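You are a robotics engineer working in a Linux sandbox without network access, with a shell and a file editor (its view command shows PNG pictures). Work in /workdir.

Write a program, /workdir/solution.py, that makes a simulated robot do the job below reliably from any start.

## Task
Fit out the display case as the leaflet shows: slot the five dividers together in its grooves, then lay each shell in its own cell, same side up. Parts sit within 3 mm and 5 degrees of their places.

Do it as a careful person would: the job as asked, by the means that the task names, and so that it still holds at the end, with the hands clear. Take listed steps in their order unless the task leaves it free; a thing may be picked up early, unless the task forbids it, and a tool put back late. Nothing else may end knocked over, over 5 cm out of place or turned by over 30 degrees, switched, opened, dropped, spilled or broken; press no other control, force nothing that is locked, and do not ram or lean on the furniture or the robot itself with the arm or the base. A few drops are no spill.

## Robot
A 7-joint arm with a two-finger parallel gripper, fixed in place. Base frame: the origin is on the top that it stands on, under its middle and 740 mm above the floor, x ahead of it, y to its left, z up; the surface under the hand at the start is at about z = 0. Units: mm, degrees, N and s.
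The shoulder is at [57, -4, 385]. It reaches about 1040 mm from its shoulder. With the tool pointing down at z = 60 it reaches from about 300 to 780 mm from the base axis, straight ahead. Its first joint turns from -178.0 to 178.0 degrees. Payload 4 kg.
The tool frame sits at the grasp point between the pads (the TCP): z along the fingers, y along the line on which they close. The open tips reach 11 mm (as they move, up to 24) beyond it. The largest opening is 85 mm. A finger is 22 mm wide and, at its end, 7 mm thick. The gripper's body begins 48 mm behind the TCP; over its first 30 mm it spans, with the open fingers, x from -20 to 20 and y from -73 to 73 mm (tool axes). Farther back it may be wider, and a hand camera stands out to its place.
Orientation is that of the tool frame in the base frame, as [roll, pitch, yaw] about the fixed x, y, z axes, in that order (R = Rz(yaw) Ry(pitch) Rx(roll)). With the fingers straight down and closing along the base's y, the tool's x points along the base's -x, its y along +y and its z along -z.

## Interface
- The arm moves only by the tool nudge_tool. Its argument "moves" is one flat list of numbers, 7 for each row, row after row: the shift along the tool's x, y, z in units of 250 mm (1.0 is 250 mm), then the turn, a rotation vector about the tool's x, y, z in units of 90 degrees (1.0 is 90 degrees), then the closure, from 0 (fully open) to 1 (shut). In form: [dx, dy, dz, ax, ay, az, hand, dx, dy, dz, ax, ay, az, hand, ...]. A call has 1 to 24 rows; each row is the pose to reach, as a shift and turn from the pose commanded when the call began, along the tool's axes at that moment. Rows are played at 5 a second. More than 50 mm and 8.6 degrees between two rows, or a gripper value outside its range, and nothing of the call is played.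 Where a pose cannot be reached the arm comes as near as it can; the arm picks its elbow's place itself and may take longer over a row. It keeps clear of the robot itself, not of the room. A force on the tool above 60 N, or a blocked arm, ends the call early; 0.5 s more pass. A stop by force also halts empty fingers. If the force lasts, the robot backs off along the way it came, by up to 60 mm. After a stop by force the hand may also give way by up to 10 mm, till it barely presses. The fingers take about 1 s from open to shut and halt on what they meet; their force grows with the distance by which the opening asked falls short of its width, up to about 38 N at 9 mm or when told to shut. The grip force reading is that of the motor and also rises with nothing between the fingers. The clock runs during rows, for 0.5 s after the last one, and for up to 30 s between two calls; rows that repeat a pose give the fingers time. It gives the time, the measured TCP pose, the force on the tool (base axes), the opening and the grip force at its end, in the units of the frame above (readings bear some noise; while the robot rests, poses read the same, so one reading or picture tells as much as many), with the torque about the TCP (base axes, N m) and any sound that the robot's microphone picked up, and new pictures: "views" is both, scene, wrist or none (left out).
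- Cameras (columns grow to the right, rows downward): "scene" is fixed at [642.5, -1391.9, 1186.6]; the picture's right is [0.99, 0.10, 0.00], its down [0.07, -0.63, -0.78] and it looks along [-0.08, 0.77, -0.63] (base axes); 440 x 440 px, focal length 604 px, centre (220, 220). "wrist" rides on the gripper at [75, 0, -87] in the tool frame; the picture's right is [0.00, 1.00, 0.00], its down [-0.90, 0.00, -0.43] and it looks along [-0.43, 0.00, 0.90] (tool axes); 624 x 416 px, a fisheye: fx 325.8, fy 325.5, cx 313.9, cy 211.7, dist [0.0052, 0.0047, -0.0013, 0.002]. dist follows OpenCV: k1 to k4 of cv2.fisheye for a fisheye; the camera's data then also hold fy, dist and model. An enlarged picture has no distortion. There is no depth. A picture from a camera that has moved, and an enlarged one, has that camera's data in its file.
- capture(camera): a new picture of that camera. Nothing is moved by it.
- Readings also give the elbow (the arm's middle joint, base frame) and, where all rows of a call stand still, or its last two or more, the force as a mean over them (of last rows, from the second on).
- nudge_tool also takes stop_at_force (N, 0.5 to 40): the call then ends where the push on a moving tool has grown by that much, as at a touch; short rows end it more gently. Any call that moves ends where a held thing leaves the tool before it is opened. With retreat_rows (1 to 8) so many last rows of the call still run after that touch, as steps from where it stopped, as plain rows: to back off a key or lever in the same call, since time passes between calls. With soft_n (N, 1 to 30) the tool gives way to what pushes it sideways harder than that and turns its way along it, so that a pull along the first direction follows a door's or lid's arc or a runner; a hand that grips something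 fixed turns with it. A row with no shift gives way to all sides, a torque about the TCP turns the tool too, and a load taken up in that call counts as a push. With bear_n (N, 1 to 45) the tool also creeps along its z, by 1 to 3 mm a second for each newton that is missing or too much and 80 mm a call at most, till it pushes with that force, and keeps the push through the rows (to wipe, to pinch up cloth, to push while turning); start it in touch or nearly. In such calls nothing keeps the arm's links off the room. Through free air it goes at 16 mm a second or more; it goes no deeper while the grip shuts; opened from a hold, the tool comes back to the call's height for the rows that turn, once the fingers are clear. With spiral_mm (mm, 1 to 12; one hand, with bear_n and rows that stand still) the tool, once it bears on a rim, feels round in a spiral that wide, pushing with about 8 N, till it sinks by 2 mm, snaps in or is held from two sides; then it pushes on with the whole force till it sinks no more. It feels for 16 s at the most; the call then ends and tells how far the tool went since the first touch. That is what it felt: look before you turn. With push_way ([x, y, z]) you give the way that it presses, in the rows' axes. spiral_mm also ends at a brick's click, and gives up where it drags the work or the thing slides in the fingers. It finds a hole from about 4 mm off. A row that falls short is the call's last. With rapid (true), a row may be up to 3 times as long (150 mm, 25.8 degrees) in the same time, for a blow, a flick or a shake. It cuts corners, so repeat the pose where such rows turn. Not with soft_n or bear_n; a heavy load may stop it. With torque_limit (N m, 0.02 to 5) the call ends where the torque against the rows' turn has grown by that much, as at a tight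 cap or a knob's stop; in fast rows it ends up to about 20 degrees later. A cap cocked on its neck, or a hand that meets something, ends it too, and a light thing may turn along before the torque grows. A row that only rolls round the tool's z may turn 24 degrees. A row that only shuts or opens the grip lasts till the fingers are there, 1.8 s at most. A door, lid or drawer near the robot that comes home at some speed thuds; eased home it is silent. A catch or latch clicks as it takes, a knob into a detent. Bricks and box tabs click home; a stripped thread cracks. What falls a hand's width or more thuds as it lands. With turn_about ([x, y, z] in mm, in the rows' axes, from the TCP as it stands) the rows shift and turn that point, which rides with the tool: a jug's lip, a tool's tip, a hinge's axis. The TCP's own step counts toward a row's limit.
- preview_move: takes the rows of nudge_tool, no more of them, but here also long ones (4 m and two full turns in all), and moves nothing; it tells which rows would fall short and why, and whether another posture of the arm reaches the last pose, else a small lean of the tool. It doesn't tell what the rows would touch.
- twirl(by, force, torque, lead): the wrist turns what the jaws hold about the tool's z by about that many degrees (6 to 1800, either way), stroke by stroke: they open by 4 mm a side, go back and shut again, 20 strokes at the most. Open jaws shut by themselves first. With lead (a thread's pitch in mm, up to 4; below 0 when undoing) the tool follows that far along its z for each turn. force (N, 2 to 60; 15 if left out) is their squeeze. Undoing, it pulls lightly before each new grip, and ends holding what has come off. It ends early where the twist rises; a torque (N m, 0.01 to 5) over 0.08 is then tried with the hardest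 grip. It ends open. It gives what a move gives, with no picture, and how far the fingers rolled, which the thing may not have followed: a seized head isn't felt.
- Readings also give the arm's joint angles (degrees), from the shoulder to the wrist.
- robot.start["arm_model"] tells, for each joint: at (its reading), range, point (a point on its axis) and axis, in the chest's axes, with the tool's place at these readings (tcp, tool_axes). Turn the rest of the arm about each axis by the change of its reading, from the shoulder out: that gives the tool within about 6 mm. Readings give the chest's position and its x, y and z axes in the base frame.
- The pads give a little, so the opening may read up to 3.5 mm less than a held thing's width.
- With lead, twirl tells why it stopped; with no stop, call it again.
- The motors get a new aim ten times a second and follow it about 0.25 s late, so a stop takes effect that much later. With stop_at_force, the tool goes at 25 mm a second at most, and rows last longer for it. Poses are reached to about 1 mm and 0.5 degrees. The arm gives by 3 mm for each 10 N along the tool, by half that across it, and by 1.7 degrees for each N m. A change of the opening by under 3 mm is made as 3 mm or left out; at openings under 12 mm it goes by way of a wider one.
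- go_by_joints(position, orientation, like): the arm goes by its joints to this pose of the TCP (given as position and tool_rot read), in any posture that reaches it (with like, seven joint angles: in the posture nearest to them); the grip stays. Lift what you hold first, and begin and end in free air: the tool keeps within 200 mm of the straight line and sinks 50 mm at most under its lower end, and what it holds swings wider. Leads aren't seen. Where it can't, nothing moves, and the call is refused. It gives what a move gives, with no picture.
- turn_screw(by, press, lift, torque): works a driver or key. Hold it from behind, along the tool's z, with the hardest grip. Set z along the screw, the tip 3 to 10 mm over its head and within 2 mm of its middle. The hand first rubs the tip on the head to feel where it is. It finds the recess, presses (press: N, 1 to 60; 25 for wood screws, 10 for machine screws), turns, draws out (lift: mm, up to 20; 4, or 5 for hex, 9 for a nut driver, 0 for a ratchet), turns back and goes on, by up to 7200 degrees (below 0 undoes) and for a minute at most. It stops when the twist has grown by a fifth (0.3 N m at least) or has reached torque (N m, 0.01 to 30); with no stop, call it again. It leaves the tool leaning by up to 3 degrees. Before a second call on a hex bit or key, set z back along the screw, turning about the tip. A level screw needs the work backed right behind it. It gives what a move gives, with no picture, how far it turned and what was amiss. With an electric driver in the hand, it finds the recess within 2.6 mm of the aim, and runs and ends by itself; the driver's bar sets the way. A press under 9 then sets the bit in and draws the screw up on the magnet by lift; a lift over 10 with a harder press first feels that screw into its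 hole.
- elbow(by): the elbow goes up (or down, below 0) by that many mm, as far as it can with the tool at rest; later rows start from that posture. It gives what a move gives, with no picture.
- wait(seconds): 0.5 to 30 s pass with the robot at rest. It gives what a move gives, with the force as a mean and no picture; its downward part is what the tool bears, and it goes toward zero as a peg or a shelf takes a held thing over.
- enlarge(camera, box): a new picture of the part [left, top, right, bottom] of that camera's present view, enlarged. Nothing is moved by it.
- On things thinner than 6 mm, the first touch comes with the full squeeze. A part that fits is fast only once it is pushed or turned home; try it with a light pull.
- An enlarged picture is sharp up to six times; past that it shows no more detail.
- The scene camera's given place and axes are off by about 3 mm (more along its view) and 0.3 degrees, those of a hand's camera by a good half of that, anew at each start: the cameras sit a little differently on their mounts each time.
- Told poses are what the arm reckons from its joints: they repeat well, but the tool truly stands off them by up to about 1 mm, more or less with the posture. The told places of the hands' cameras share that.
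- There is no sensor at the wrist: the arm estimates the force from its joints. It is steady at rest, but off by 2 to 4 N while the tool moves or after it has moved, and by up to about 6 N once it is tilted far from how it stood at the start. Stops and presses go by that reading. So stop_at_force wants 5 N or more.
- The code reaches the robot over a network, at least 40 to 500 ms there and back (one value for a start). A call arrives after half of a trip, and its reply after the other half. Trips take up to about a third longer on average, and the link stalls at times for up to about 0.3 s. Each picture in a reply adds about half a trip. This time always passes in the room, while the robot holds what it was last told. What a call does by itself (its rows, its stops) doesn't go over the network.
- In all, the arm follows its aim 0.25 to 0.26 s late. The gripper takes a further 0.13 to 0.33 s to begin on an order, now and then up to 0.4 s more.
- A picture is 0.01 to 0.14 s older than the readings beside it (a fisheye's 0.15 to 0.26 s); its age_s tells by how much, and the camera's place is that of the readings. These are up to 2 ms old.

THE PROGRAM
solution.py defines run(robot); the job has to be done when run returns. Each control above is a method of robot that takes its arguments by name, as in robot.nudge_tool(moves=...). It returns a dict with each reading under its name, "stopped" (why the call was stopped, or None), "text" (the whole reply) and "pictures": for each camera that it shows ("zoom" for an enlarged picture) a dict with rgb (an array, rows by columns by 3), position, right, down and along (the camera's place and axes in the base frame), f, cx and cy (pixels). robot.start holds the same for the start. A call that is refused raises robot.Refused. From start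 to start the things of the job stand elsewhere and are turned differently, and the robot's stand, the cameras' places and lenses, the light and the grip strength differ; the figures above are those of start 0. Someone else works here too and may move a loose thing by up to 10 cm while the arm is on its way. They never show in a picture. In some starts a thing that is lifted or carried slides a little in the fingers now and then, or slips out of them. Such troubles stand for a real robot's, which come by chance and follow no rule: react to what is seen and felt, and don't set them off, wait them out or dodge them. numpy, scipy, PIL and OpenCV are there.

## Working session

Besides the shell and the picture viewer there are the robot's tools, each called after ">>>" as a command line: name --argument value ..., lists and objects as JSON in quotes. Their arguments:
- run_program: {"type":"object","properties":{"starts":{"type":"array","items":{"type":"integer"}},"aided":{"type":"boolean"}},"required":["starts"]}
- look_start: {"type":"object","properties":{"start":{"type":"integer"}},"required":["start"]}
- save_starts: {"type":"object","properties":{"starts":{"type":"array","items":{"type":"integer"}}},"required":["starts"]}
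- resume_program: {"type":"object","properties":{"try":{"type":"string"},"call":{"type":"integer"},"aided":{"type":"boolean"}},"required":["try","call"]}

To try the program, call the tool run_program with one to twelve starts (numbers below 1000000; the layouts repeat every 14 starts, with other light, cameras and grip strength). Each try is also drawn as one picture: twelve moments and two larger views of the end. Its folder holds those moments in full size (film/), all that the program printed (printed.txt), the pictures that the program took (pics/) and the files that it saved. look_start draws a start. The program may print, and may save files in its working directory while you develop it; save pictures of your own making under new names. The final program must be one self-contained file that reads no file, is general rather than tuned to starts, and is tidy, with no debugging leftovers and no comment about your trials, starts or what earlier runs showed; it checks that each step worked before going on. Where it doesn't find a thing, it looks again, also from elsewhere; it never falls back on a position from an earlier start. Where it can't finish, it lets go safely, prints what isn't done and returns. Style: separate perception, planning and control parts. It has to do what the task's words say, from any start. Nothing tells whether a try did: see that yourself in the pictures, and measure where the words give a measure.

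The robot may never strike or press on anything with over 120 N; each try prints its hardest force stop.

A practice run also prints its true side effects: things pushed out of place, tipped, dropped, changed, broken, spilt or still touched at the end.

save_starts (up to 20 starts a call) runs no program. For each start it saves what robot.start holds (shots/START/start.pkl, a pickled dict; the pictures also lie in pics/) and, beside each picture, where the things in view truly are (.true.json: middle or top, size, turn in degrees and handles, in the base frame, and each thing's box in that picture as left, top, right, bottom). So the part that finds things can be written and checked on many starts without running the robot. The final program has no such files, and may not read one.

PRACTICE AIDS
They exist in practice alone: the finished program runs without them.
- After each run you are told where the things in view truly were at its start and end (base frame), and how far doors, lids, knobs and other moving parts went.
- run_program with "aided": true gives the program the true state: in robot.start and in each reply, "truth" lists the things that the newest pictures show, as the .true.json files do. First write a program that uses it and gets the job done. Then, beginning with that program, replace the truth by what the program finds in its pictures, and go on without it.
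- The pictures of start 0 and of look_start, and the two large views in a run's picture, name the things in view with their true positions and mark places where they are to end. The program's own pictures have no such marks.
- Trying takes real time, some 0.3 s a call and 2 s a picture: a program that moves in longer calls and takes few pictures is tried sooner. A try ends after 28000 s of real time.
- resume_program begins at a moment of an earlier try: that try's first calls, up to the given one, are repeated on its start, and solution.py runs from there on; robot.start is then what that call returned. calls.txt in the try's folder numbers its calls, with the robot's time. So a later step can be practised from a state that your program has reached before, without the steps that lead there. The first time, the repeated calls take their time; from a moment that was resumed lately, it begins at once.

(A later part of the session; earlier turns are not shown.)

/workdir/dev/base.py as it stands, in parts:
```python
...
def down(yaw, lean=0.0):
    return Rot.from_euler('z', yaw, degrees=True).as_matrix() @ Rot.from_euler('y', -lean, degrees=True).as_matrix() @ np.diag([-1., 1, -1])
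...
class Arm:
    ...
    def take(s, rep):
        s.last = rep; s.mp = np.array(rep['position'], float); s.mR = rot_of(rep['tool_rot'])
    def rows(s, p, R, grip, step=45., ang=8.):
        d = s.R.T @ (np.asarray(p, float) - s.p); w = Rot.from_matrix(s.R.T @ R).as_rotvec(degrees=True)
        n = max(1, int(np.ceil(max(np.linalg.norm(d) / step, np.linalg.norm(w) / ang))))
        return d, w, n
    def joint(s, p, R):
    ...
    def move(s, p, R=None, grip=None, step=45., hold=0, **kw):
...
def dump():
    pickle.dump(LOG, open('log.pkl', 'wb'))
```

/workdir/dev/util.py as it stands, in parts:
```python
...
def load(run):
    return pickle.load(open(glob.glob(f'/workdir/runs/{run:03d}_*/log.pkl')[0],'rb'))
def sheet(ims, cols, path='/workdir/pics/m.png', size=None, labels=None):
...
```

View /workdir/pics/m.png

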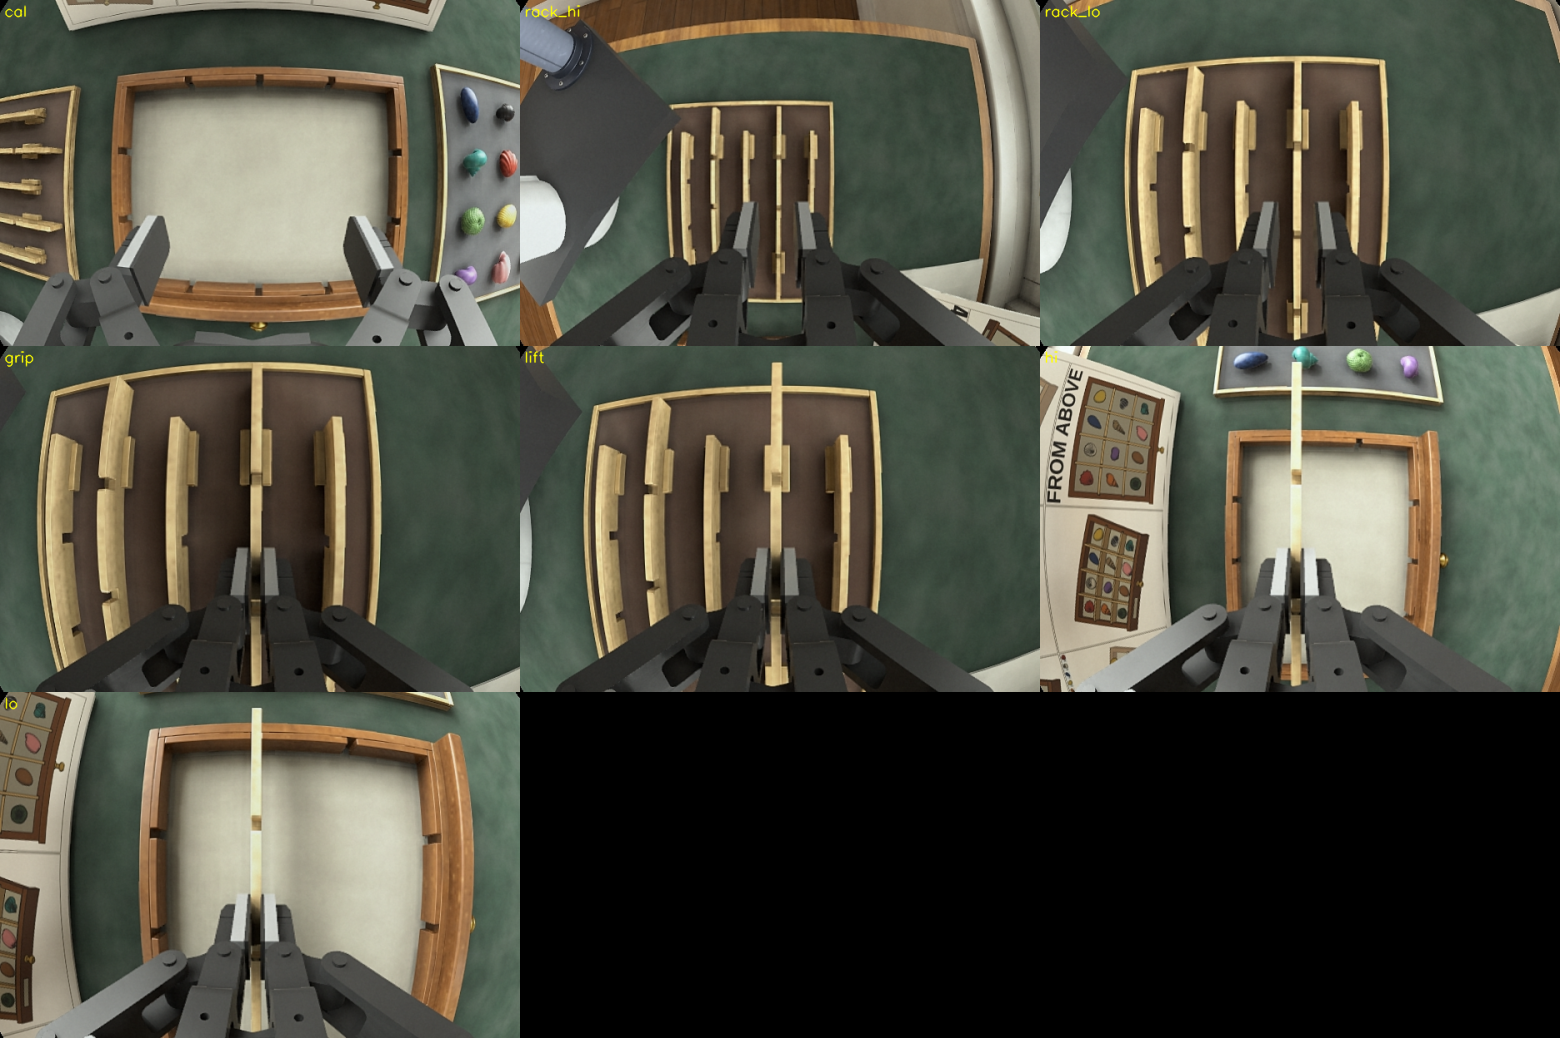

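View /workdir/pics/m2.png

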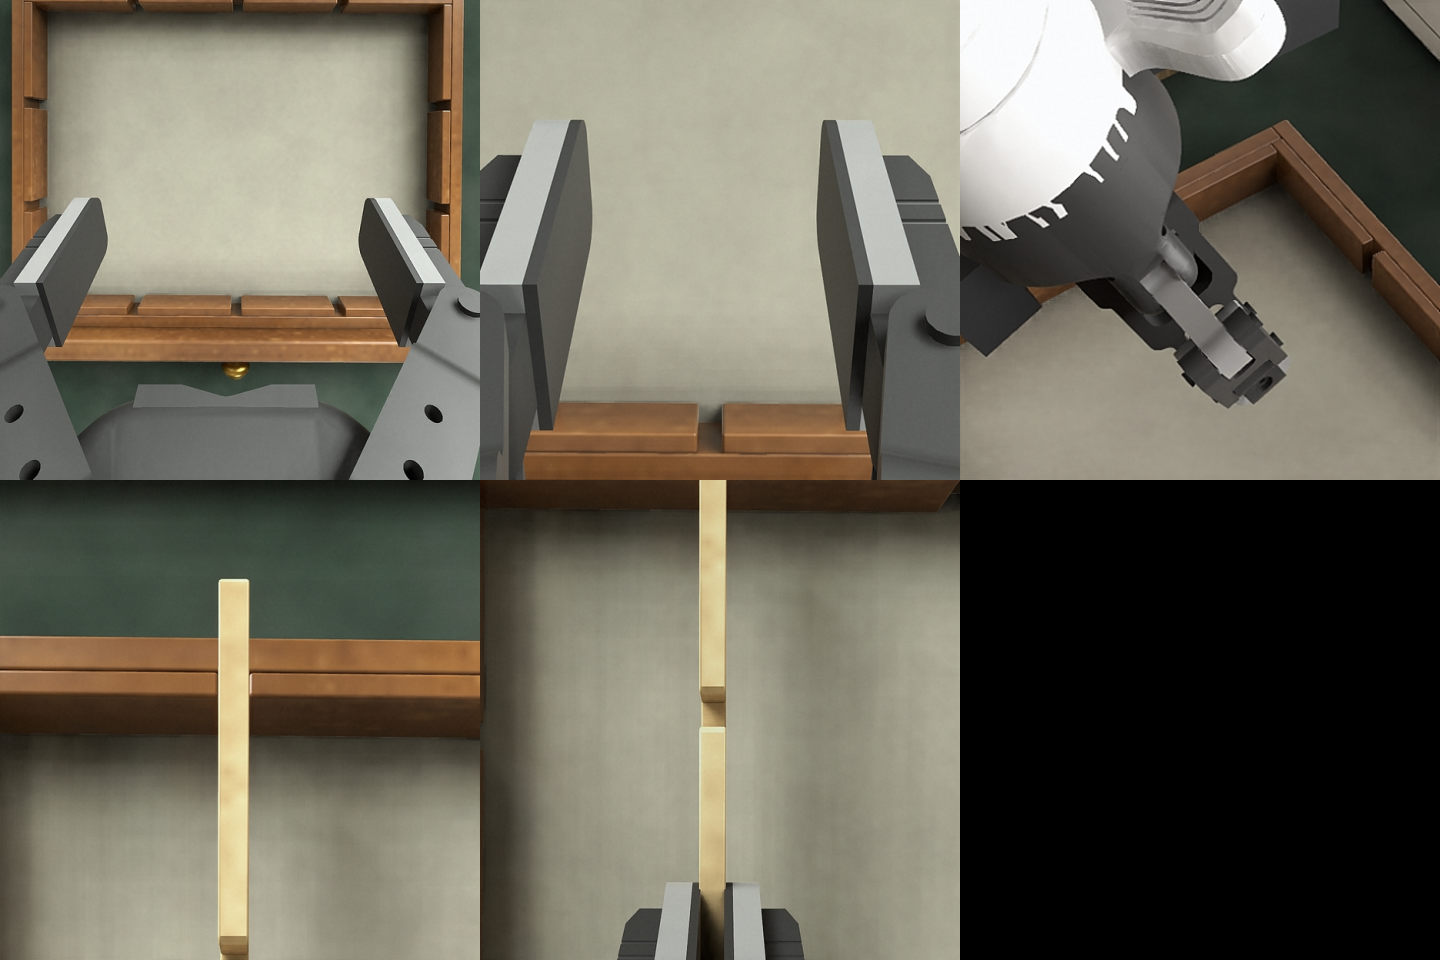

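```bash
cd /workdir; cat dev/base.py > solution.py; cat >> solution.py <<'E'
import sys
def run(robot):
    sys.stdout = open('out.txt', 'w')
    try: go(robot)
    finally: dump(); sys.stdout.close()
def err(a, p, R):
    return np.round(a.mp - p, 1), np.round(Rot.from_matrix(a.mR @ R.T).as_rotvec(degrees=True), 2)
def play(a, poses, **kw):
    mv = []
    for p, R in poses:
        d, w, n = a.rows(p, R, 0); mv += list(d / 250) + list(w / 90) + [a.grip]
    r = a.r.nudge_tool(moves=[float(v) for v in mv], **kw); a.take(r); a.p, a.R = poses[-1]; return r
def off(p, R, d): return p + d[:3], Rot.from_rotvec(d[3:], degrees=True).as_matrix() @ R
def go(robot):
    a = Arm(robot)
    a.move([a.p[0], a.p[1], 380])
    R = down(180, -25); p = np.array([400., 300, 100])
    a.joint(p + [0, 0, 200], R); r = a.move(p); print(*err(a, p, R))
    print('yaw ramp')
    for y in list(np.arange(0, 1.01, .1)) + list(np.arange(1, -.01, -.1)):
        r = play(a, [off(p, R, np.array([0, 0, 0, 0, 0, y]))]); print(round(y, 1), *err(a, p, R), r['joint angles'])
    print('y ramp')
    for y in list(np.arange(0, 2.01, .25)) + list(np.arange(2, -.01, -.25)):
        r = play(a, [off(p, R, np.array([0, y, 0, 0, 0, 0]))]); print(round(y, 2), *err(a, p, R), r['joint angles'])
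    print('still')
    for k in range(3):
        r = play(a, [(p, R)] * 8); print(*err(a, p, R))
    rng = np.random.default_rng(0)
    for name in ('plain', 'same', 'dither', 'slowdither'):
        print(name)
        for k in range(5):
            d = rng.normal(size=6) * [8, 8, 8, 2, 2, 2]
            play(a, [off(p, R, d)])
            amp = np.array([2., 2, 2, .7, .7, .7])
            if name == 'plain': seq = [(p, R)]
            if name == 'same': seq = [off(p, R, amp * 4 * t) for t in (1, 1, .6, .3, .1, 0)]
            if name == 'dither': seq = [off(p, R, amp * (1 - i / 16) * (-1) ** i) for i in range(17)]
            if name == 'slowdither': seq = [off(p, R, amp * 0.75 ** (i // 2) * (-1) ** (i // 2)) for i in range(22)] + [(p, R)]
            r = play(a, seq); e = err(a, p, R); play(a, [(p, R)] * 4); print(*e, ' later', *err(a, p, R))
E
```

```text
(no output)
```

>>> run_program --starts '[7]'

```text
start 7: the program ran to its end; ended at 151 s after 107 calls; force stops 0; side effects: none; picture: runs/010_start7/film.png
truly, at the start (base frame, mm): display case middle [386.0, 284.0, 20.0], turned 0.0 degrees; long divider middle [80.0, 263.0, 19.0], turned 3.0 degrees; long divider middle [76.0, 343.0, 19.0], turned 3.0 degrees; short divider middle [82.0, 223.0, 19.0], turned 3.0 degrees; short divider middle [78.0, 303.0, 19.0], turned 3.0 degrees; short divider middle [74.0, 383.0, 19.0], turned 3.0 degrees; scallop shell middle [660.0, 325.0, 16.0], turned 74.0 degrees; cockle shell middle [724.0, 202.0, 19.0], turned 89.0 degrees; mussel shell middle [596.0, 388.0, 16.0], turned 98.0 degrees; clam shell middle [660.0, 264.0, 16.0], turned 113.0 degrees; whelk shell middle [724.0, 387.0, 18.0], turned 72.0 degrees; snail shell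 middle [596.0, 202.0, 19.0], turned 65.0 degrees; turret shell middle [724.0, 264.0, 16.0], turned 100.0 degrees; periwinkle shell middle [660.0, 388.0, 18.0], turned 85.0 degrees; urchin shell middle [596.0, 264.0, 18.0], turned 76.0 degrees; tiger cowrie shell middle [724.0, 326.0, 18.0], turned 111.0 degrees
truly, at the end (base frame, mm): display case middle [386.0, 284.0, 20.0], turned 0.0 degrees; long divider middle [80.0, 263.0, 19.0], turned 3.0 degrees; long divider middle [76.0, 343.0, 19.0], turned 3.0 degrees; short divider middle [82.0, 223.0, 19.0], turned 3.0 degrees; short divider middle [78.0, 303.0, 19.0], turned 3.0 degrees; short divider middle [74.0, 383.0, 19.0], turned 3.0 degrees; scallop shell middle [660.0, 325.0, 16.0], turned 74.0 degrees; cockle shell middle [724.0, 202.0, 19.0], turned 89.0 degrees; mussel shell middle [596.0, 388.0, 16.0], turned 98.0 degrees; clam shell middle [660.0, 264.0, 16.0], turned 113.0 degrees; whelk shell middle [724.0, 387.0, 18.0], turned 72.0 degrees; snail shell middle [596.0, 202.0, 19.0], turned 65.0 degrees; turret shell middle [724.0, 264.0, 16.0], turned 100.0 degrees; periwinkle shell middle [660.0, 388.0, 18.0], turned 85.0 degrees; urchin shell middle [596.0, 264.0, 18.0], turned 76.0 degrees; tiger cowrie shell middle [724.0, 326.0, 18.0], turned 111.0 degrees
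```

```bash
cd /workdir; cat runs/010*/out.txt
```

```text
[-0.4  0.1 -0.6] [-0.   0.1  0.1]
yaw ramp
0.0 [-0.4 -0.2 -0.3] [0.09 0.1  0.14] [75.5, 47.2, 29.1, 123.4, 13.9, -0.8, -71.2]
0.1 [-0.4 -0.1 -0.2] [0.09 0.1  0.14] [75.5, 47.1, 29.1, 123.4, 13.9, -0.8, -71.2]
0.2 [-0.4 -0.1 -0.3] [0.09 0.1  0.14] [75.5, 47.2, 29.1, 123.4, 13.9, -0.8, -71.2]
0.3 [-0.4 -0.1 -0.3] [0.09 0.1  0.14] [75.5, 47.2, 29.1, 123.4, 13.9, -0.8, -71.2]
0.4 [-0.4 -0.1 -0.3] [0.09 0.1  0.14] [75.5, 47.2, 29.1, 123.4, 13.9, -0.8, -71.2]
0.5 [-0.4 -0.4 -0.4] [0.09 0.1  0.54] [75.4, 47.1, 29.1, 123.6, 14.1, -1.2, -70.9]
0.6 [-0.4 -0.1 -0.3] [0.09 0.1  0.64] [75.4, 47.1, 29.1, 123.5, 14.1, -1.2, -70.9]
0.7 [-0.4 -0.2 -0.3] [0.09 0.1  0.64] [75.4, 47.1, 29.1, 123.5, 14.1, -1.2, -70.9]
0.8 [-0.4 -0.2 -0.3] [0.09 0.1  0.64] [75.4, 47.1, 29.1, 123.5, 14.1, -1.2, -70.9]
0.9 [-0.4 -0.2 -0.3] [0.09 0.1  0.64] [75.4, 47.1, 29.1, 123.5, 14.1, -1.2, -70.9]
1.0 [-0.4 -0.3 -0.4] [0.09 0.1  1.14] [75.3, 47.1, 29.0, 123.7, 14.4, -1.6, -70.6]
1.0 [-0.4 -0.2 -0.3] [0.09 0.1  1.14] [75.3, 47.1, 29.0, 123.7, 14.4, -1.5, -70.6]
0.9 [-0.4 -0.2 -0.4] [0.09 0.1  1.14] [75.3, 47.1, 29.0, 123.7, 14.4, -1.5, -70.6]
0.8 [-0.4 -0.2 -0.3] [0.09 0.1  1.14] [75.3, 47.1, 29.0, 123.7, 14.4, -1.5, -70.6]
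0.7 [-0.5 -0.1 -0.3] [0.09 0.1  0.64] [75.4, 47.1, 29.1, 123.5, 14.1, -1.2, -70.9]
0.6 [-0.5 -0.2 -0.4] [0.09 0.1  0.64] [75.4, 47.1, 29.1, 123.6, 14.1, -1.2, -70.9]
0.5 [-0.5 -0.2 -0.4] [0.09 0.1  0.64] [75.4, 47.1, 29.1, 123.6, 14.1, -1.2, -70.9]
0.4 [-0.4 -0.2 -0.4] [0.09 0.1  0.64] [75.4, 47.1, 29.1, 123.6, 14.1, -1.2, -70.9]
0.3 [-0.5 -0.2 -0.4] [0.09 0.1  0.64] [75.4, 47.1, 29.1, 123.6, 14.1, -1.2, -70.9]
0.2 [-0.5  0.1 -0.3] [0.09 0.1  0.14] [75.6, 47.2, 29.1, 123.3, 13.8, -0.8, -71.2]
0.1 [-0.4  0.1 -0.3] [0.09 0.1  0.14] [75.6, 47.2, 29.1, 123.3, 13.8, -0.7, -71.2]
0.0 [-0.4  0.1 -0.3] [0.09 0.1  0.14] [75.6, 47.2, 29.1, 123.3, 13.8, -0.7, -71.2]
y ramp
0.0 [-0.4  0.1 -0.3] [0.09 0.1  0.14] [75.6, 47.2, 29.1, 123.3, 13.8, -0.7, -71.2]
0.25 [-0.4  0.1 -0.3] [0.09 0.1  0.14] [75.6, 47.2, 29.1, 123.3, 13.8, -0.7, -71.2]
0.5 [-0.4  0.1 -0.3] [0.09 0.1  0.14] [75.6, 47.2, 29.1, 123.3, 13.8, -0.7, -71.2]
0.75 [-0.4  0.1 -0.3] [0.09 0.1  0.14] [75.6, 47.2, 29.1, 123.3, 13.8, -0.7, -71.2]
1.0 [-0.1  0.5 -0.2] [0.09 0.1  0.14] [75.5, 47.2, 29.1, 123.2, 13.8, -0.6, -71.1]
1.25 [-0.1  0.6 -0.2] [0.09 0.1  0.14] [75.5, 47.2, 29.1, 123.2, 13.8, -0.6, -71.1]
1.5 [-0.1  0.6 -0.2] [0.09 0.1  0.14] [75.5, 47.2, 29.1, 123.2, 13.8, -0.6, -71.1]
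1.75 [-0.5  2.2 -0.3] [0.09 0.1  0.14] [75.7, 47.2, 29.0, 123.0, 13.7, -0.4, -71.2]
2.0 [-0.5  1.9 -0.4] [0.09 0.1  0.14] [75.6, 47.2, 29.0, 123.0, 13.7, -0.4, -71.2]
2.0 [-0.5  1.9 -0.3] [0.09 0.1  0.14] [75.6, 47.2, 29.0, 123.0, 13.7, -0.4, -71.2]
1.75 [-0.5  1.9 -0.3] [0.09 0.1  0.14] [75.6, 47.2, 29.0, 123.0, 13.7, -0.4, -71.2]
1.5 [-0.5  1.9 -0.3] [0.09 0.1  0.14] [75.6, 47.2, 29.0, 123.0, 13.7, -0.4, -71.2]
1.25 [-0.3  0.  -0.2] [-0.   0.1  0. ] [75.5, 47.2, 29.1, 123.2, 13.7, -0.6, -71.1]
1.0 [-0.3  0.4 -0.1] [0.09 0.1  0.14] [75.5, 47.2, 29.1, 123.2, 13.7, -0.6, -71.1]
0.75 [-0.3  0.3 -0.2] [0.09 0.1  0.14] [75.5, 47.2, 29.1, 123.2, 13.7, -0.6, -71.1]
0.5 [-0.3  0.3 -0.2] [0.09 0.1  0.14] [75.5, 47.2, 29.1, 123.2, 13.7, -0.6, -71.1]
0.25 [-0.3  0.3 -0.2] [0.09 0.1  0.14] [75.5, 47.2, 29.1, 123.2, 13.7, -0.6, -71.1]
0.0 [-0.3  0.3 -0.2] [0.09 0.1  0.14] [75.5, 47.2, 29.1, 123.2, 13.7, -0.6, -71.1]
still
[-0.3  0.3 -0.2] [0.09 0.1  0.14]
[-0.3  0.3 -0.2] [0.09 0.1  0.14]
[-0.3  0.3 -0.2] [0.09 0.1  0.14]
plain
[-0.6  0.1  0.1] [-0.27 -0.1   0.07]  later [-0.6  0.   0.2] [-0.27 -0.1   0.07]
[ 0.  -0.7 -0.5] [ 0.09 -0.   -0.06]  later [-0.5  0.   0.3] [ 0.09 -0.   -0.06]
[-0.3  0.   0.1] [-0.27  0.1   0.07]  later [-0.6  0.   0. ] [-0.18  0.1   0.12]
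[-0.4  0.2 -0.2] [-0.09  0.2   0.06]  later [-0.5  0.2 -0.1] [-0.09  0.1   0.06]
[-0.6  0.3  0.2] [-0.18 -0.2  -0.18]  later [-0.3  0.2  0.1] [-0.18 -0.2  -0.18]
same
[-0.8 -0.5  0. ] [-0.09 -0.    0.06]  later [-0.6 -0.2  0.3] [-0.09  0.   -0.04]
[-0.7  0.1 -0.6] [0.27 0.1  0.03]  later [-0.2 -0.1 -0.1] [ 0.27 -0.    0.03]
[-0.8 -0.7  0.1] [0.09 0.   0.24]  later [-0.5 -0.3  0.5] [0.18 0.   0.18]
[-0.8  0.1  0.7] [-0.09  0.3   0.16]  later [-0.7  0.   0.8] [-0.09  0.3   0.16]
[-1.1  0.1 -0.3] [-0.09  0.   -0.14]  later [-0.9  0.3  0.1] [0. 0. 0.]
dither
[-0.1 -0.1  0.1] [-0.  -0.1 -0.1]  later [-0.1 -0.1  0.1] [-0.  -0.1 -0.1]
[-0.6  0.   0. ] [-0.18 -0.1   0.02]  later [-0.5  0.1  0.1] [-0.18 -0.1   0.02]
[-0.3 -0.2 -0.2] [ 0.09 -0.   -0.06]  later [-0.3 -0.2 -0.2] [ 0.09 -0.   -0.06]
[-0.7  0.  -0.3] [-0.   0.1  0.1]  later [-0.7  0.  -0.3] [-0.   0.1  0.1]
[-0.7 -0.3 -0.6] [-0.09  0.   -0.14]  later [-0.7 -0.2 -0.6] [-0.09  0.   -0.14]
slowdither
[-0.4  0.2 -0.3] [0.18 0.1  0.08]  later [-0.4  0.2 -0.3] [0.18 0.1  0.08]
[-0.7  0.  -0.2] [-0.18  0.1  -0.08]  later [-0.7  0.  -0.1] [-0.18  0.1  -0.08]
[-0.1 -0.2 -0.4] [-0.09  0.1  -0.04]  later [-0.1 -0.2 -0.5] [-0.09  0.1  -0.04]
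[-0.1 -0.4 -0.1] [-0.   0.1  0.1]  later [-0.1 -0.4 -0.1] [-0.   0.1  0.1]
[-0.7 -0.2  0.3] [0.18 0.1  0.08]  later [-0.7 -0.2  0.3] [0.18 0.1  0.08]
```

```bash
cd /workdir; ls; ls dev runs shots pics | head -100; cat dev/base.py; cat dev/util.py
```

```text
dev
pics
runs
shots
solution.py
start0
dev:
base.py
out7.pkl
outl.py
util.py

pics:
m.png
m2.png
scenes.png
wrists.png

runs:
002_start6
003_start6
004_start6
005_start7
006_start7
007_start7
008_start0
008_start12
008_start13
008_start6
009_start3
010_start7

shots:
0
1
10
11
12
13
2
3
4
5
6
7
8
9
import numpy as np, cv2, pickle
from scipy.spatial.transform import Rotation as Rot

def rot_of(rpy): return Rot.from_euler('xyz', rpy, degrees=True).as_matrix()
def rpy_of(R): return [float(v) for v in Rot.from_matrix(R).as_euler('xyz', degrees=True)]
def down(yaw, lean=0.0):
    return Rot.from_euler('z', yaw, degrees=True).as_matrix() @ Rot.from_euler('y', -lean, degrees=True).as_matrix() @ np.diag([-1., 1, -1])
CAM = np.array([75., 0, -87])
def wrap(a): return (a + 180) % 360 - 180
LOG = []; VERB = False
class Arm:
    def __init__(s, robot):
        s.r = robot; s.take(robot.start); s.grip = 0.0; s.p, s.R = s.mp.copy(), s.mR.copy()
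    def take(s, rep):
        s.last = rep; s.mp = np.array(rep['position'], float); s.mR = rot_of(rep['tool_rot'])
    def rows(s, p, R, grip, step=45., ang=8.):
        d = s.R.T @ (np.asarray(p, float) - s.p); w = Rot.from_matrix(s.R.T @ R).as_rotvec(degrees=True)
        n = max(1, int(np.ceil(max(np.linalg.norm(d) / step, np.linalg.norm(w) / ang))))
        return d, w, n
    def joint(s, p, R):
        az = lambda p: np.degrees(np.arctan2(p[1], p[0] - 60))
        hd = lambda R: np.degrees(np.arctan2(-R[1, 0], -R[0, 0]))
        j0 = s.last['joint angles'][6]; j1 = wrap(180 - az(p) + hd(R))
        est = j1 - j0 + az(p) - az(s.p)
        turn = est + wrap(hd(R) - hd(s.R) - est)
        h0 = hd(s.R); p0 = s.p.copy(); n = int(np.ceil(abs(turn) / 150))
        for i in range(1, n):
            s.move(p0 + (np.array(p) - p0) * i / n, down(h0 + turn * i / n))
        return s.move(p, R)
    def move(s, p, R=None, grip=None, step=45., hold=0, **kw):
        R = s.R if R is None else R; grip = s.grip if grip is None else grip
        while True:
            d, w, n = s.rows(p, R, grip, step)
            m = min(n, 24 - hold)
            mv = []
            for i in list(range(1, m + 1)) + [m] * (hold if m == n else 0):
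                mv += list(d * i / n / 250) + list(w * i / n / 90) + [grip]
            k = dict(kw)
            if m < n: k.pop('views', None)
            rep = s.r.nudge_tool(moves=[float(v) for v in mv], **k)
            s.take(rep); s.grip = grip
            s.p = s.p + s.R @ d * m / n; s.R = s.R @ Rot.from_rotvec(w * m / n, degrees=True).as_matrix()
            if rep['stopped'] or 'out of reach' in rep['text']:
                print('STOPPED', rep['text']); s.p, s.R = s.mp.copy(), s.mR.copy(); return rep
            if m == n:
                if VERB: print('move', np.round(p, 1), 'err', np.round(s.mp - s.p, 1), np.round(Rot.from_matrix(s.mR @ s.R.T).as_rotvec(degrees=True), 2), rep['joint angles'], rep['gripper_width'], rep['wrist_force'], rep['time_s'])
                return rep
    def shot(s, tag, point=None, half=None):
        if point is None:
            pic = s.r.capture(camera='wrist')['pictures']['wrist']
        else:
            c = s.mR.T @ (np.asarray(point, float) - s.mp) - CAM
            v = np.array([c[1], c @ [-.903, 0, -.43], c @ [-.43, 0, .903]])
            th = np.arctan2(np.hypot(v[0], v[1]), v[2]); u = v[:2] / max(np.hypot(v[0], v[1]), 1e-9) * th * 325.8 + [313.9, 211.7]
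            h = half / np.linalg.norm(c) * 325.8
            box = [max(0, u[0] - h), max(0, u[1] - h), min(624, u[0] + h), min(416, u[1] + h)]
            pic = s.r.enlarge(camera='wrist', box=[int(b) for b in box])['pictures']['zoom']
        LOG.append(dict(tag=tag, pic=pic, p=s.mp, R=s.mR, rep={k: v for k, v in s.last.items() if k != 'pictures'}))
        return pic
def dump():
    pickle.dump(LOG, open('log.pkl', 'wb'))
import numpy as np, cv2, pickle, json, glob
def load(run):
    return pickle.load(open(glob.glob(f'/workdir/runs/{run:03d}_*/log.pkl')[0],'rb'))
def sheet(ims, cols, path='/workdir/pics/m.png', size=None, labels=None):
    if size: ims=[cv2.resize(i,(size,int(size*i.shape[0]/i.shape[1])),interpolation=cv2.INTER_AREA if size<i.shape[1] else cv2.INTER_CUBIC) for i in ims]
    ims=[np.dstack([i]*3) if i.ndim==2 else i for i in ims]
    h=max(i.shape[0] for i in ims); w=max(i.shape[1] for i in ims)
    rows=-(-len(ims)//cols); W=np.zeros((rows*h,cols*w,3),np.uint8)
    for k,i in enumerate(ims):
        y,x=(k//cols)*h,(k%cols)*w; W[y:y+i.shape[0],x:x+i.shape[1]]=np.clip(i,0,255)
        if labels: cv2.putText(W,str(labels[k]),(x+4,y+16),0,0.5,(255,255,0),1,cv2.LINE_AA)
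    cv2.imwrite(path,W[...,::-1])
def project(pic,P):
    P=np.asarray(P,float); A=np.array([pic['right'],pic['down'],pic['along']]); c=(P-pic['position'])@A.T
    if pic.get('model')=='fisheye':
        r=np.hypot(c[...,0],c[...,1])+1e-9; t=np.arctan2(r,c[...,2]); k=pic['dist']
        d=t*(1+k[0]*t**2+k[1]*t**4+k[2]*t**6+k[3]*t**8)
        return np.stack([pic['f']*d*c[...,0]/r+pic['cx'],pic['fy']*d*c[...,1]/r+pic['cy']],-1)
    return np.stack([pic['f']*c[...,0]/c[...,2]+pic['cx'],pic['f']*c[...,1]/c[...,2]+pic['cy']],-1)
def ray(pic,uv):
    uv=np.asarray(uv,float); A=np.array([pic['right'],pic['down'],pic['along']])
    x=(uv[...,0]-pic['cx'])/pic['f']; y=(uv[...,1]-pic['cy'])/pic.get('fy',pic['f'])
    if pic.get('model')=='fisheye':
        d=np.hypot(x,y)+1e-12; t=d.copy(); k=pic['dist']
        for _ in range(5): t=d/(1+k[0]*t**2+k[1]*t**4+k[2]*t**6+k[3]*t**8)
        c=np.stack([np.sin(t)*x/d,np.sin(t)*y/d,np.cos(t)],-1)
    else: c=np.stack([x,y,np.ones_like(x)],-1)
    c=c@A; return c/np.linalg.norm(c,axis=-1,keepdims=True)
def hit(pic,uv,z):
    r=ray(pic,uv); return pic['position']+r*((z-pic['position'][2])/r[...,2:3])
def ortho(pic,c,z,hw,hh,res,yaw=0):
    u=np.arange(-hw,hw+1e-6,res); v=np.arange(hh,-hh-1e-6,-res); U,V=np.meshgrid(u,v); a=np.radians(yaw)
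    P=np.stack([c[0]+U*np.cos(a)-V*np.sin(a),c[1]+U*np.sin(a)+V*np.cos(a),U*0+z],-1)
    m=project(pic,P).astype(np.float32)
    return cv2.remap(pic['rgb'],m[...,0],m[...,1],cv2.INTER_CUBIC)
```

View /workdir/start0/pics/000_scene.png

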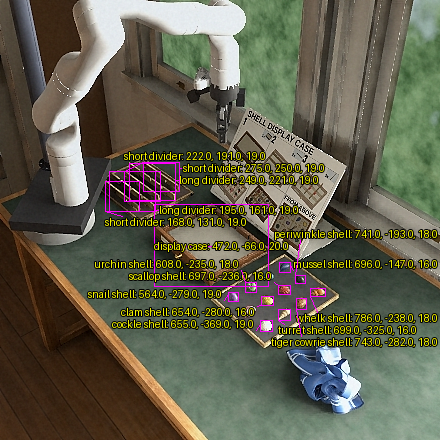

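View /workdir/start0/pics/000_wrist.png

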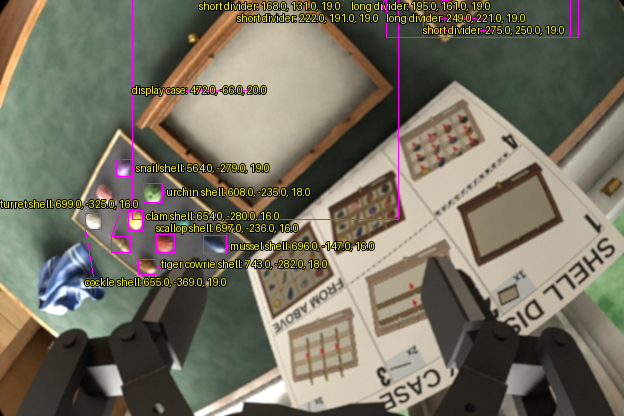

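```bash
cd /workdir/dev; cat > v1.py <<'E'
from util import *
for r in (6,7,9):
    L=load(r); print(r,[(i,e['tag'],np.round(e['p']).tolist()) for i,e in enumerate(L)])
L=load(7)
t=[e for e in L if e['tag'].startswith('top_')]
sheet([e['pic']['rgb'] for e in t],4,size=312,labels=[e['tag'] for e in t])
z=[e for e in L if e['tag'].startswith('leafz')]
sheet([e['pic']['rgb'] for e in z],2,path='/workdir/pics/m2.png',labels=[e['tag'] for e in z])
E
python3 v1.py; cat ../shots/0/pics/*wrist.true.json | head -c 2500; ls ../shots/0/pics
```

```text
6 [(0, 'case0', [386.0, 284.0, 220.0]), (1, 'casez0', [386.0, 284.0, 220.0]), (2, 'groove0_1', [385.0, 284.0, 120.0]), (3, 'groove0_2', [385.0, 284.0, 120.0]), (4, 'groove0_3', [385.0, 284.0, 120.0]), (5, 'case-90', [386.0, 284.0, 220.0]), (6, 'casez-90', [386.0, 284.0, 220.0]), (7, 'groove-90_0', [385.0, 284.0, 120.0]), (8, 'groove-90_1', [385.0, 284.0, 120.0]), (9, 'groove-90_3', [385.0, 284.0, 120.0]), (10, 'case180', [386.0, 284.0, 220.0]), (11, 'casez180', [386.0, 284.0, 220.0]), (12, 'groove180_0', [386.0, 284.0, 120.0]), (13, 'groove180_2', [386.0, 284.0, 120.0]), (14, 'groove180_3', [386.0, 284.0, 120.0]), (15, 'case90', [386.0, 284.0, 220.0]), (16, 'casez90', [386.0, 284.0, 220.0]), (17, 'leaf', [500.0, 370.0, 200.0]), (18, 'leafz', [500.0, 370.0, 200.0]), (19, 'leaf2', [500.0, 410.0, 170.0]), (20, 'leafz2', [500.0, 410.0, 170.0]), (21, 'rack', [78.0, 303.0, 200.0]), (22, 'rackz', [78.0, 303.0, 200.0]), (23, 'rack2', [78.0, 330.0, 120.0]), (24, 'rack3', [77.0, 330.0, 120.0]), (25, 'rack3z', [77.0, 330.0, 120.0]), (26, 'rack3z2', [77.0, 330.0, 120.0])]
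7 [(0, 'top_snail', [525.0, 176.0, 96.0]), (1, 'top_urchin', [525.0, 238.0, 96.0]), (2, 'top_teal', [525.0, 300.0, 96.0]), (3, 'top_mussel', [524.0, 363.0, 96.0]), (4, 'top_pink', [588.0, 176.0, 96.0]), (5, 'top_clam', [589.0, 238.0, 96.0]), (6, 'top_scallop', [589.0, 300.0, 96.0]), (7, 'top_periwinkle', [589.0, 362.0, 96.0]), (8, 'top_cockle', [652.0, 176.0, 96.0]), (9, 'top_turret', [653.0, 239.0, 96.0]), (10, 'top_cowrie', [652.0, 300.0, 96.0]), (11, 'top_whelk', [653.0, 362.0, 96.0]), (12, 'side_180', [714.0, 295.0, 113.0]), (13, 'side_180_snail', [714.0, 295.0, 113.0]), (14, 'side_180_urchin', [714.0, 295.0, 113.0]), (15, 'side_180_teal', [714.0, 295.0, 113.0]), (16, 'side_180_mussel', [714.0, 295.0, 113.0]), (17, 'side_180_pink', [714.0, 295.0, 113.0]), (18, 'side_180_clam', [714.0, 295.0, 113.0]), (19, 'side_180_scallop', [714.0, 295.0, 113.0]), (20, 'side_180_periwinkle', [714.0, 295.0, 113.0]), (21, 'side_180_cockle', [714.0, 295.0, 113.0]), (22, 'side_180_turret', [714.0, 295.0, 113.0]), (23, 'side_180_cowrie', [714.0, 295.0, 113.0]), (24, 'side_180_whelk', [714.0, 295.0, 113.0]), (25, 'side_270', [639.0, 381.0, 128.0]), (26, 'side_270_snail', [639.0, 381.0, 128.0]), (27, 'side_270_urchin', [639.0, 381.0, 128.0]), (28, 'side_270_teal', [639.0, 381.0, 128.0]), (29, 'side_270_mussel', [639.0, 381.0, 128.0]), (30, 'side_270_pink', [639.0, 381.0, 128.0]), (31, 'side_270_clam', [639.0, 381.0, 128.0]), (32, 'side_270_scallop', [639.0, 381.0, 128.0]), (33, 'side_270_periwinkle', [639.0, 381.0, 128.0]), (34, 'side_270_cockle', [639.0, 381.0, 128.0]), (35, 'side_270_turret', [639.0, 381.0, 128.0]), (36, 'side_270_cowrie', [639.0, 381.0, 128.0]), (37, 'side_270_whelk', [639.0, 381.0, 128.0]), (38, 'side_300', [610.0, 353.0, 113.0]), (39, 'side_300_snail', [610.0, 353.0,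 113.0]), (40, 'side_300_urchin', [610.0, 353.0, 113.0]), (41, 'side_300_teal', [610.0, 353.0, 113.0]), (42, 'side_300_mussel', [610.0, 353.0, 113.0]), (43, 'side_300_pink', [610.0, 353.0, 113.0]), (44, 'side_300_clam', [610.0, 353.0, 113.0]), (45, 'side_300_scallop', [610.0, 353.0, 113.0]), (46, 'side_300_periwinkle', [610.0, 353.0, 113.0]), (47, 'side_300_cockle', [610.0, 353.0, 113.0]), (48, 'side_300_turret', [610.0, 353.0, 113.0]), (49, 'side_300_cowrie', [610.0, 353.0, 113.0]), (50, 'side_300_whelk', [610.0, 353.0, 113.0]), (51, 'side_330', [586.0, 280.0, 114.0]), (52, 'side_330_snail', [586.0, 280.0, 114.0]), (53, 'side_330_urchin', [586.0, 280.0, 114.0]), (54, 'side_330_teal', [586.0, 280.0, 114.0]), (55, 'side_330_mussel', [586.0, 280.0, 114.0]), (56, 'side_330_pink', [586.0, 280.0, 114.0]), (57, 'side_330_clam', [586.0, 280.0, 114.0]), (58, 'side_330_scallop', [586.0, 280.0, 114.0]), (59, 'side_330_periwinkle', [586.0, 280.0, 114.0]), (60, 'side_330_cockle', [586.0, 280.0, 114.0]), (61, 'side_330_turret', [586.0, 280.0, 114.0]), (62, 'side_330_cowrie', [586.0, 280.0, 114.0]), (63, 'side_330_whelk', [586.0, 280.0, 114.0]), (64, 'side_60', [612.0, 210.0, 123.0]), (65, 'side_60_snail', [612.0, 210.0, 123.0]), (66, 'side_60_urchin', [612.0, 210.0, 123.0]), (67, 'side_60_teal', [612.0, 210.0, 123.0]), (68, 'side_60_mussel', [612.0, 210.0, 123.0]), (69, 'side_60_pink', [612.0, 210.0, 123.0]), (70, 'side_60_clam', [612.0, 210.0, 123.0]), (71, 'side_60_scallop', [612.0, 210.0, 123.0]), (72, 'side_60_periwinkle', [612.0, 210.0, 123.0]), (73, 'side_60_cockle', [612.0, 210.0, 123.0]), (74, 'side_60_turret', [612.0, 210.0, 123.0]), (75, 'side_60_cowrie', [612.0, 210.0, 123.0]), (76, 'side_60_whelk', [612.0, 210.0, 123.0]), (77, 'side_100', [661.0, 199.0, 114.0]), (78, 'side_100_snail',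 [661.0, 199.0, 114.0]), (79, 'side_100_urchin', [661.0, 199.0, 114.0]), (80, 'side_100_teal', [661.0, 199.0, 114.0]), (81, 'side_100_mussel', [661.0, 199.0, 114.0]), (82, 'side_100_pink', [661.0, 199.0, 114.0]), (83, 'side_100_clam', [661.0, 199.0, 114.0]), (84, 'side_100_scallop', [661.0, 199.0, 114.0]), (85, 'side_100_periwinkle', [661.0, 199.0, 114.0]), (86, 'side_100_cockle', [661.0, 199.0, 114.0]), (87, 'side_100_turret', [661.0, 199.0, 114.0]), (88, 'side_100_cowrie', [661.0, 199.0, 114.0]), (89, 'side_100_whelk', [661.0, 199.0, 114.0]), (90, 'side_140', [722.0, 218.0, 83.0]), (91, 'side_140_snail', [722.0, 218.0, 83.0]), (92, 'side_140_urchin', [722.0, 218.0, 83.0]), (93, 'side_140_pink', [722.0, 218.0, 83.0]), (94, 'side_140_clam', [722.0, 218.0, 83.0]), (95, 'side_140_scallop', [722.0, 218.0, 83.0]), (96, 'side_140_cockle', [722.0, 218.0, 83.0]), (97, 'side_140_turret', [722.0, 218.0, 83.0]), (98, 'side_140_cowrie', [722.0, 218.0, 83.0]), (99, 'side_140_whelk', [722.0, 218.0, 83.0]), (100, 'leaf2', [534.0, 410.0, 170.0]), (101, 'leafz2', [534.0, 410.0, 170.0])]
9 [(0, 'cal', [462.0, -62.0, 130.0]), (1, 'calz', [462.0, -62.0, 130.0]), (2, 'calz2', [462.0, -62.0, 130.0]), (3, 'fing', [462.0, -62.0, 130.0]), (4, 'rack_hi', [264.0, 222.0, 241.0]), (5, 'rack_lo', [263.0, 223.0, 100.0]), (6, 'grip', [264.0, 222.0, 41.0]), (7, 'lift', [263.0, 223.0, 72.0]), (8, 'hi', [504.0, -33.0, 172.0]), (9, 'lo', [504.0, -34.0, 67.0]), (10, 'loz', [504.0, -34.0, 67.0]), (11, 'loz2', [504.0, -34.0, 67.0]), (12, 'w', [505.0, -33.0, 70.0]), (13, 'w', [505.0, -33.0, 70.0]), (14, 'w', [505.0, -33.0, 70.0])]
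{"time_s": 0.0, "things": [{"name": "display case", "centre": [472.0, -66.0, 20.0], "size": [271.0, 233.0, 40.0], "yaw": -46.0, "tilt": 0, "foot_top_z": [0.0, 40.0], "box": [132, -34, 398, 219]}, {"name": "long divider", "centre": [195.0, 161.0, 19.0], "size": [247.0, 5.0, 22.0], "yaw": -42.0, "tilt": 0, "foot_top_z": [8.0, 30.0], "box": [351, -163, 545, -7]}, {"name": "long divider", "centre": [249.0, 221.0, 19.0], "size": [247.0, 5.0, 22.0], "yaw": -42.0, "tilt": 0, "foot_top_z": [8.0, 30.0], "box": [386, -132, 578, 37]}, {"name": "short divider", "centre": [168.0, 131.0, 19.0], "size": [186.0, 5.0, 22.0], "yaw": -42.0, "tilt": 0, "foot_top_z": [8.0, 30.0], "box": [347, -163, 492, -54]}, {"name": "short divider", "centre": [222.0, 191.0, 19.0], "size": [186.0, 5.0, 22.0], "yaw": -42.0, "tilt": 0, "foot_top_z": [8.0, 30.0], "box": [385, -135, 537, -7]}, {"name": "short divider", "centre": [275.0, 250.0, 19.0], "size": [186.0, 5.0, 22.0], "yaw": -42.0, "tilt": 0, "foot_top_z": [8.0, 30.0], "box": [423, -98, 570, 37]}, {"name": "scallop shell", "centre": [697.0, -236.0, 16.0], "size": [31.0, 32.0, 16.0], "yaw": 29.0, "tilt": 0, "foot_top_z": [8.0, 24.0], "box": [156, 234, 174, 252]}, {"name": "cockle shell", "centre": [655.0, -369.0, 19.0], "size": [29.0, 28.0, 22.0], "yaw": 44.0, "tilt": 0, "foot_top_z": [8.0, 30.0], "box": [85, 213, 101, 229]}, {"name": "mussel shell", "centre": [696.0, -147.0, 16.0], "size": [39.0, 21.0, 17.0], "yaw": 53.0, "tilt": 0, "foot_top_z": [8.0, 25.0], "box": [203, 235, 226, 253]}, {"name": "clam shell", "centre": [654.0, -280.0, 16.0], "size": [26.0, 34.0, 17.0], "yaw": 68.0, "tilt": 0, "foot_top_z": [8.0, 25.0], "box": [128, 210, 142, 230]}, {"name": "whelk shell", "centre": [786.0, -238.0, 18.0], "size": [39.0, 23.0, 20.0], "yaw": 27.0, "tilt":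 0, "foot_top_z": [8.0, 28.0]}, {"name": "snail shell", "centre": [564.0, -279.0, 19.0], "size": [26.0, 28.0, 22.0], "yaw": 20.0, "tilt": 0, "foot_top_z": [8.0, 30.0], "box": [116, 159, 132, 176]}, {"name": "turret shell", "centre": [699.0, -325.0, 16.0], "size": [42.0, 18.0, 17.0], "yaw": 55.0, "tilt": 0, "foot_top_z": [8.0, 25.0], "box": [111, 236, 130, 252]}, {"name": "periwinkle shell", "centre": [741.0, -193.0, 18.0], "size": [23.0, 26.0, 20.0], "yaw": 40.0, "tilt": 0, "foot_top_z": [8.0, 28.0]}, {"name": "urchin shell", "centre": [608.0, -235.0, 18.0], "size": [29.0, 30.0, 20.0], "yaw": 31.0, "tilt": 0, "foot_top_z": [8.0, 28.0], "box": [143, 183, 162, 202]}, {"name": "tiger cowri000_scene.json
000_scene.png
000_scene.true.json
000_wrist.json
000_wrist.png
000_wrist.true.json
```

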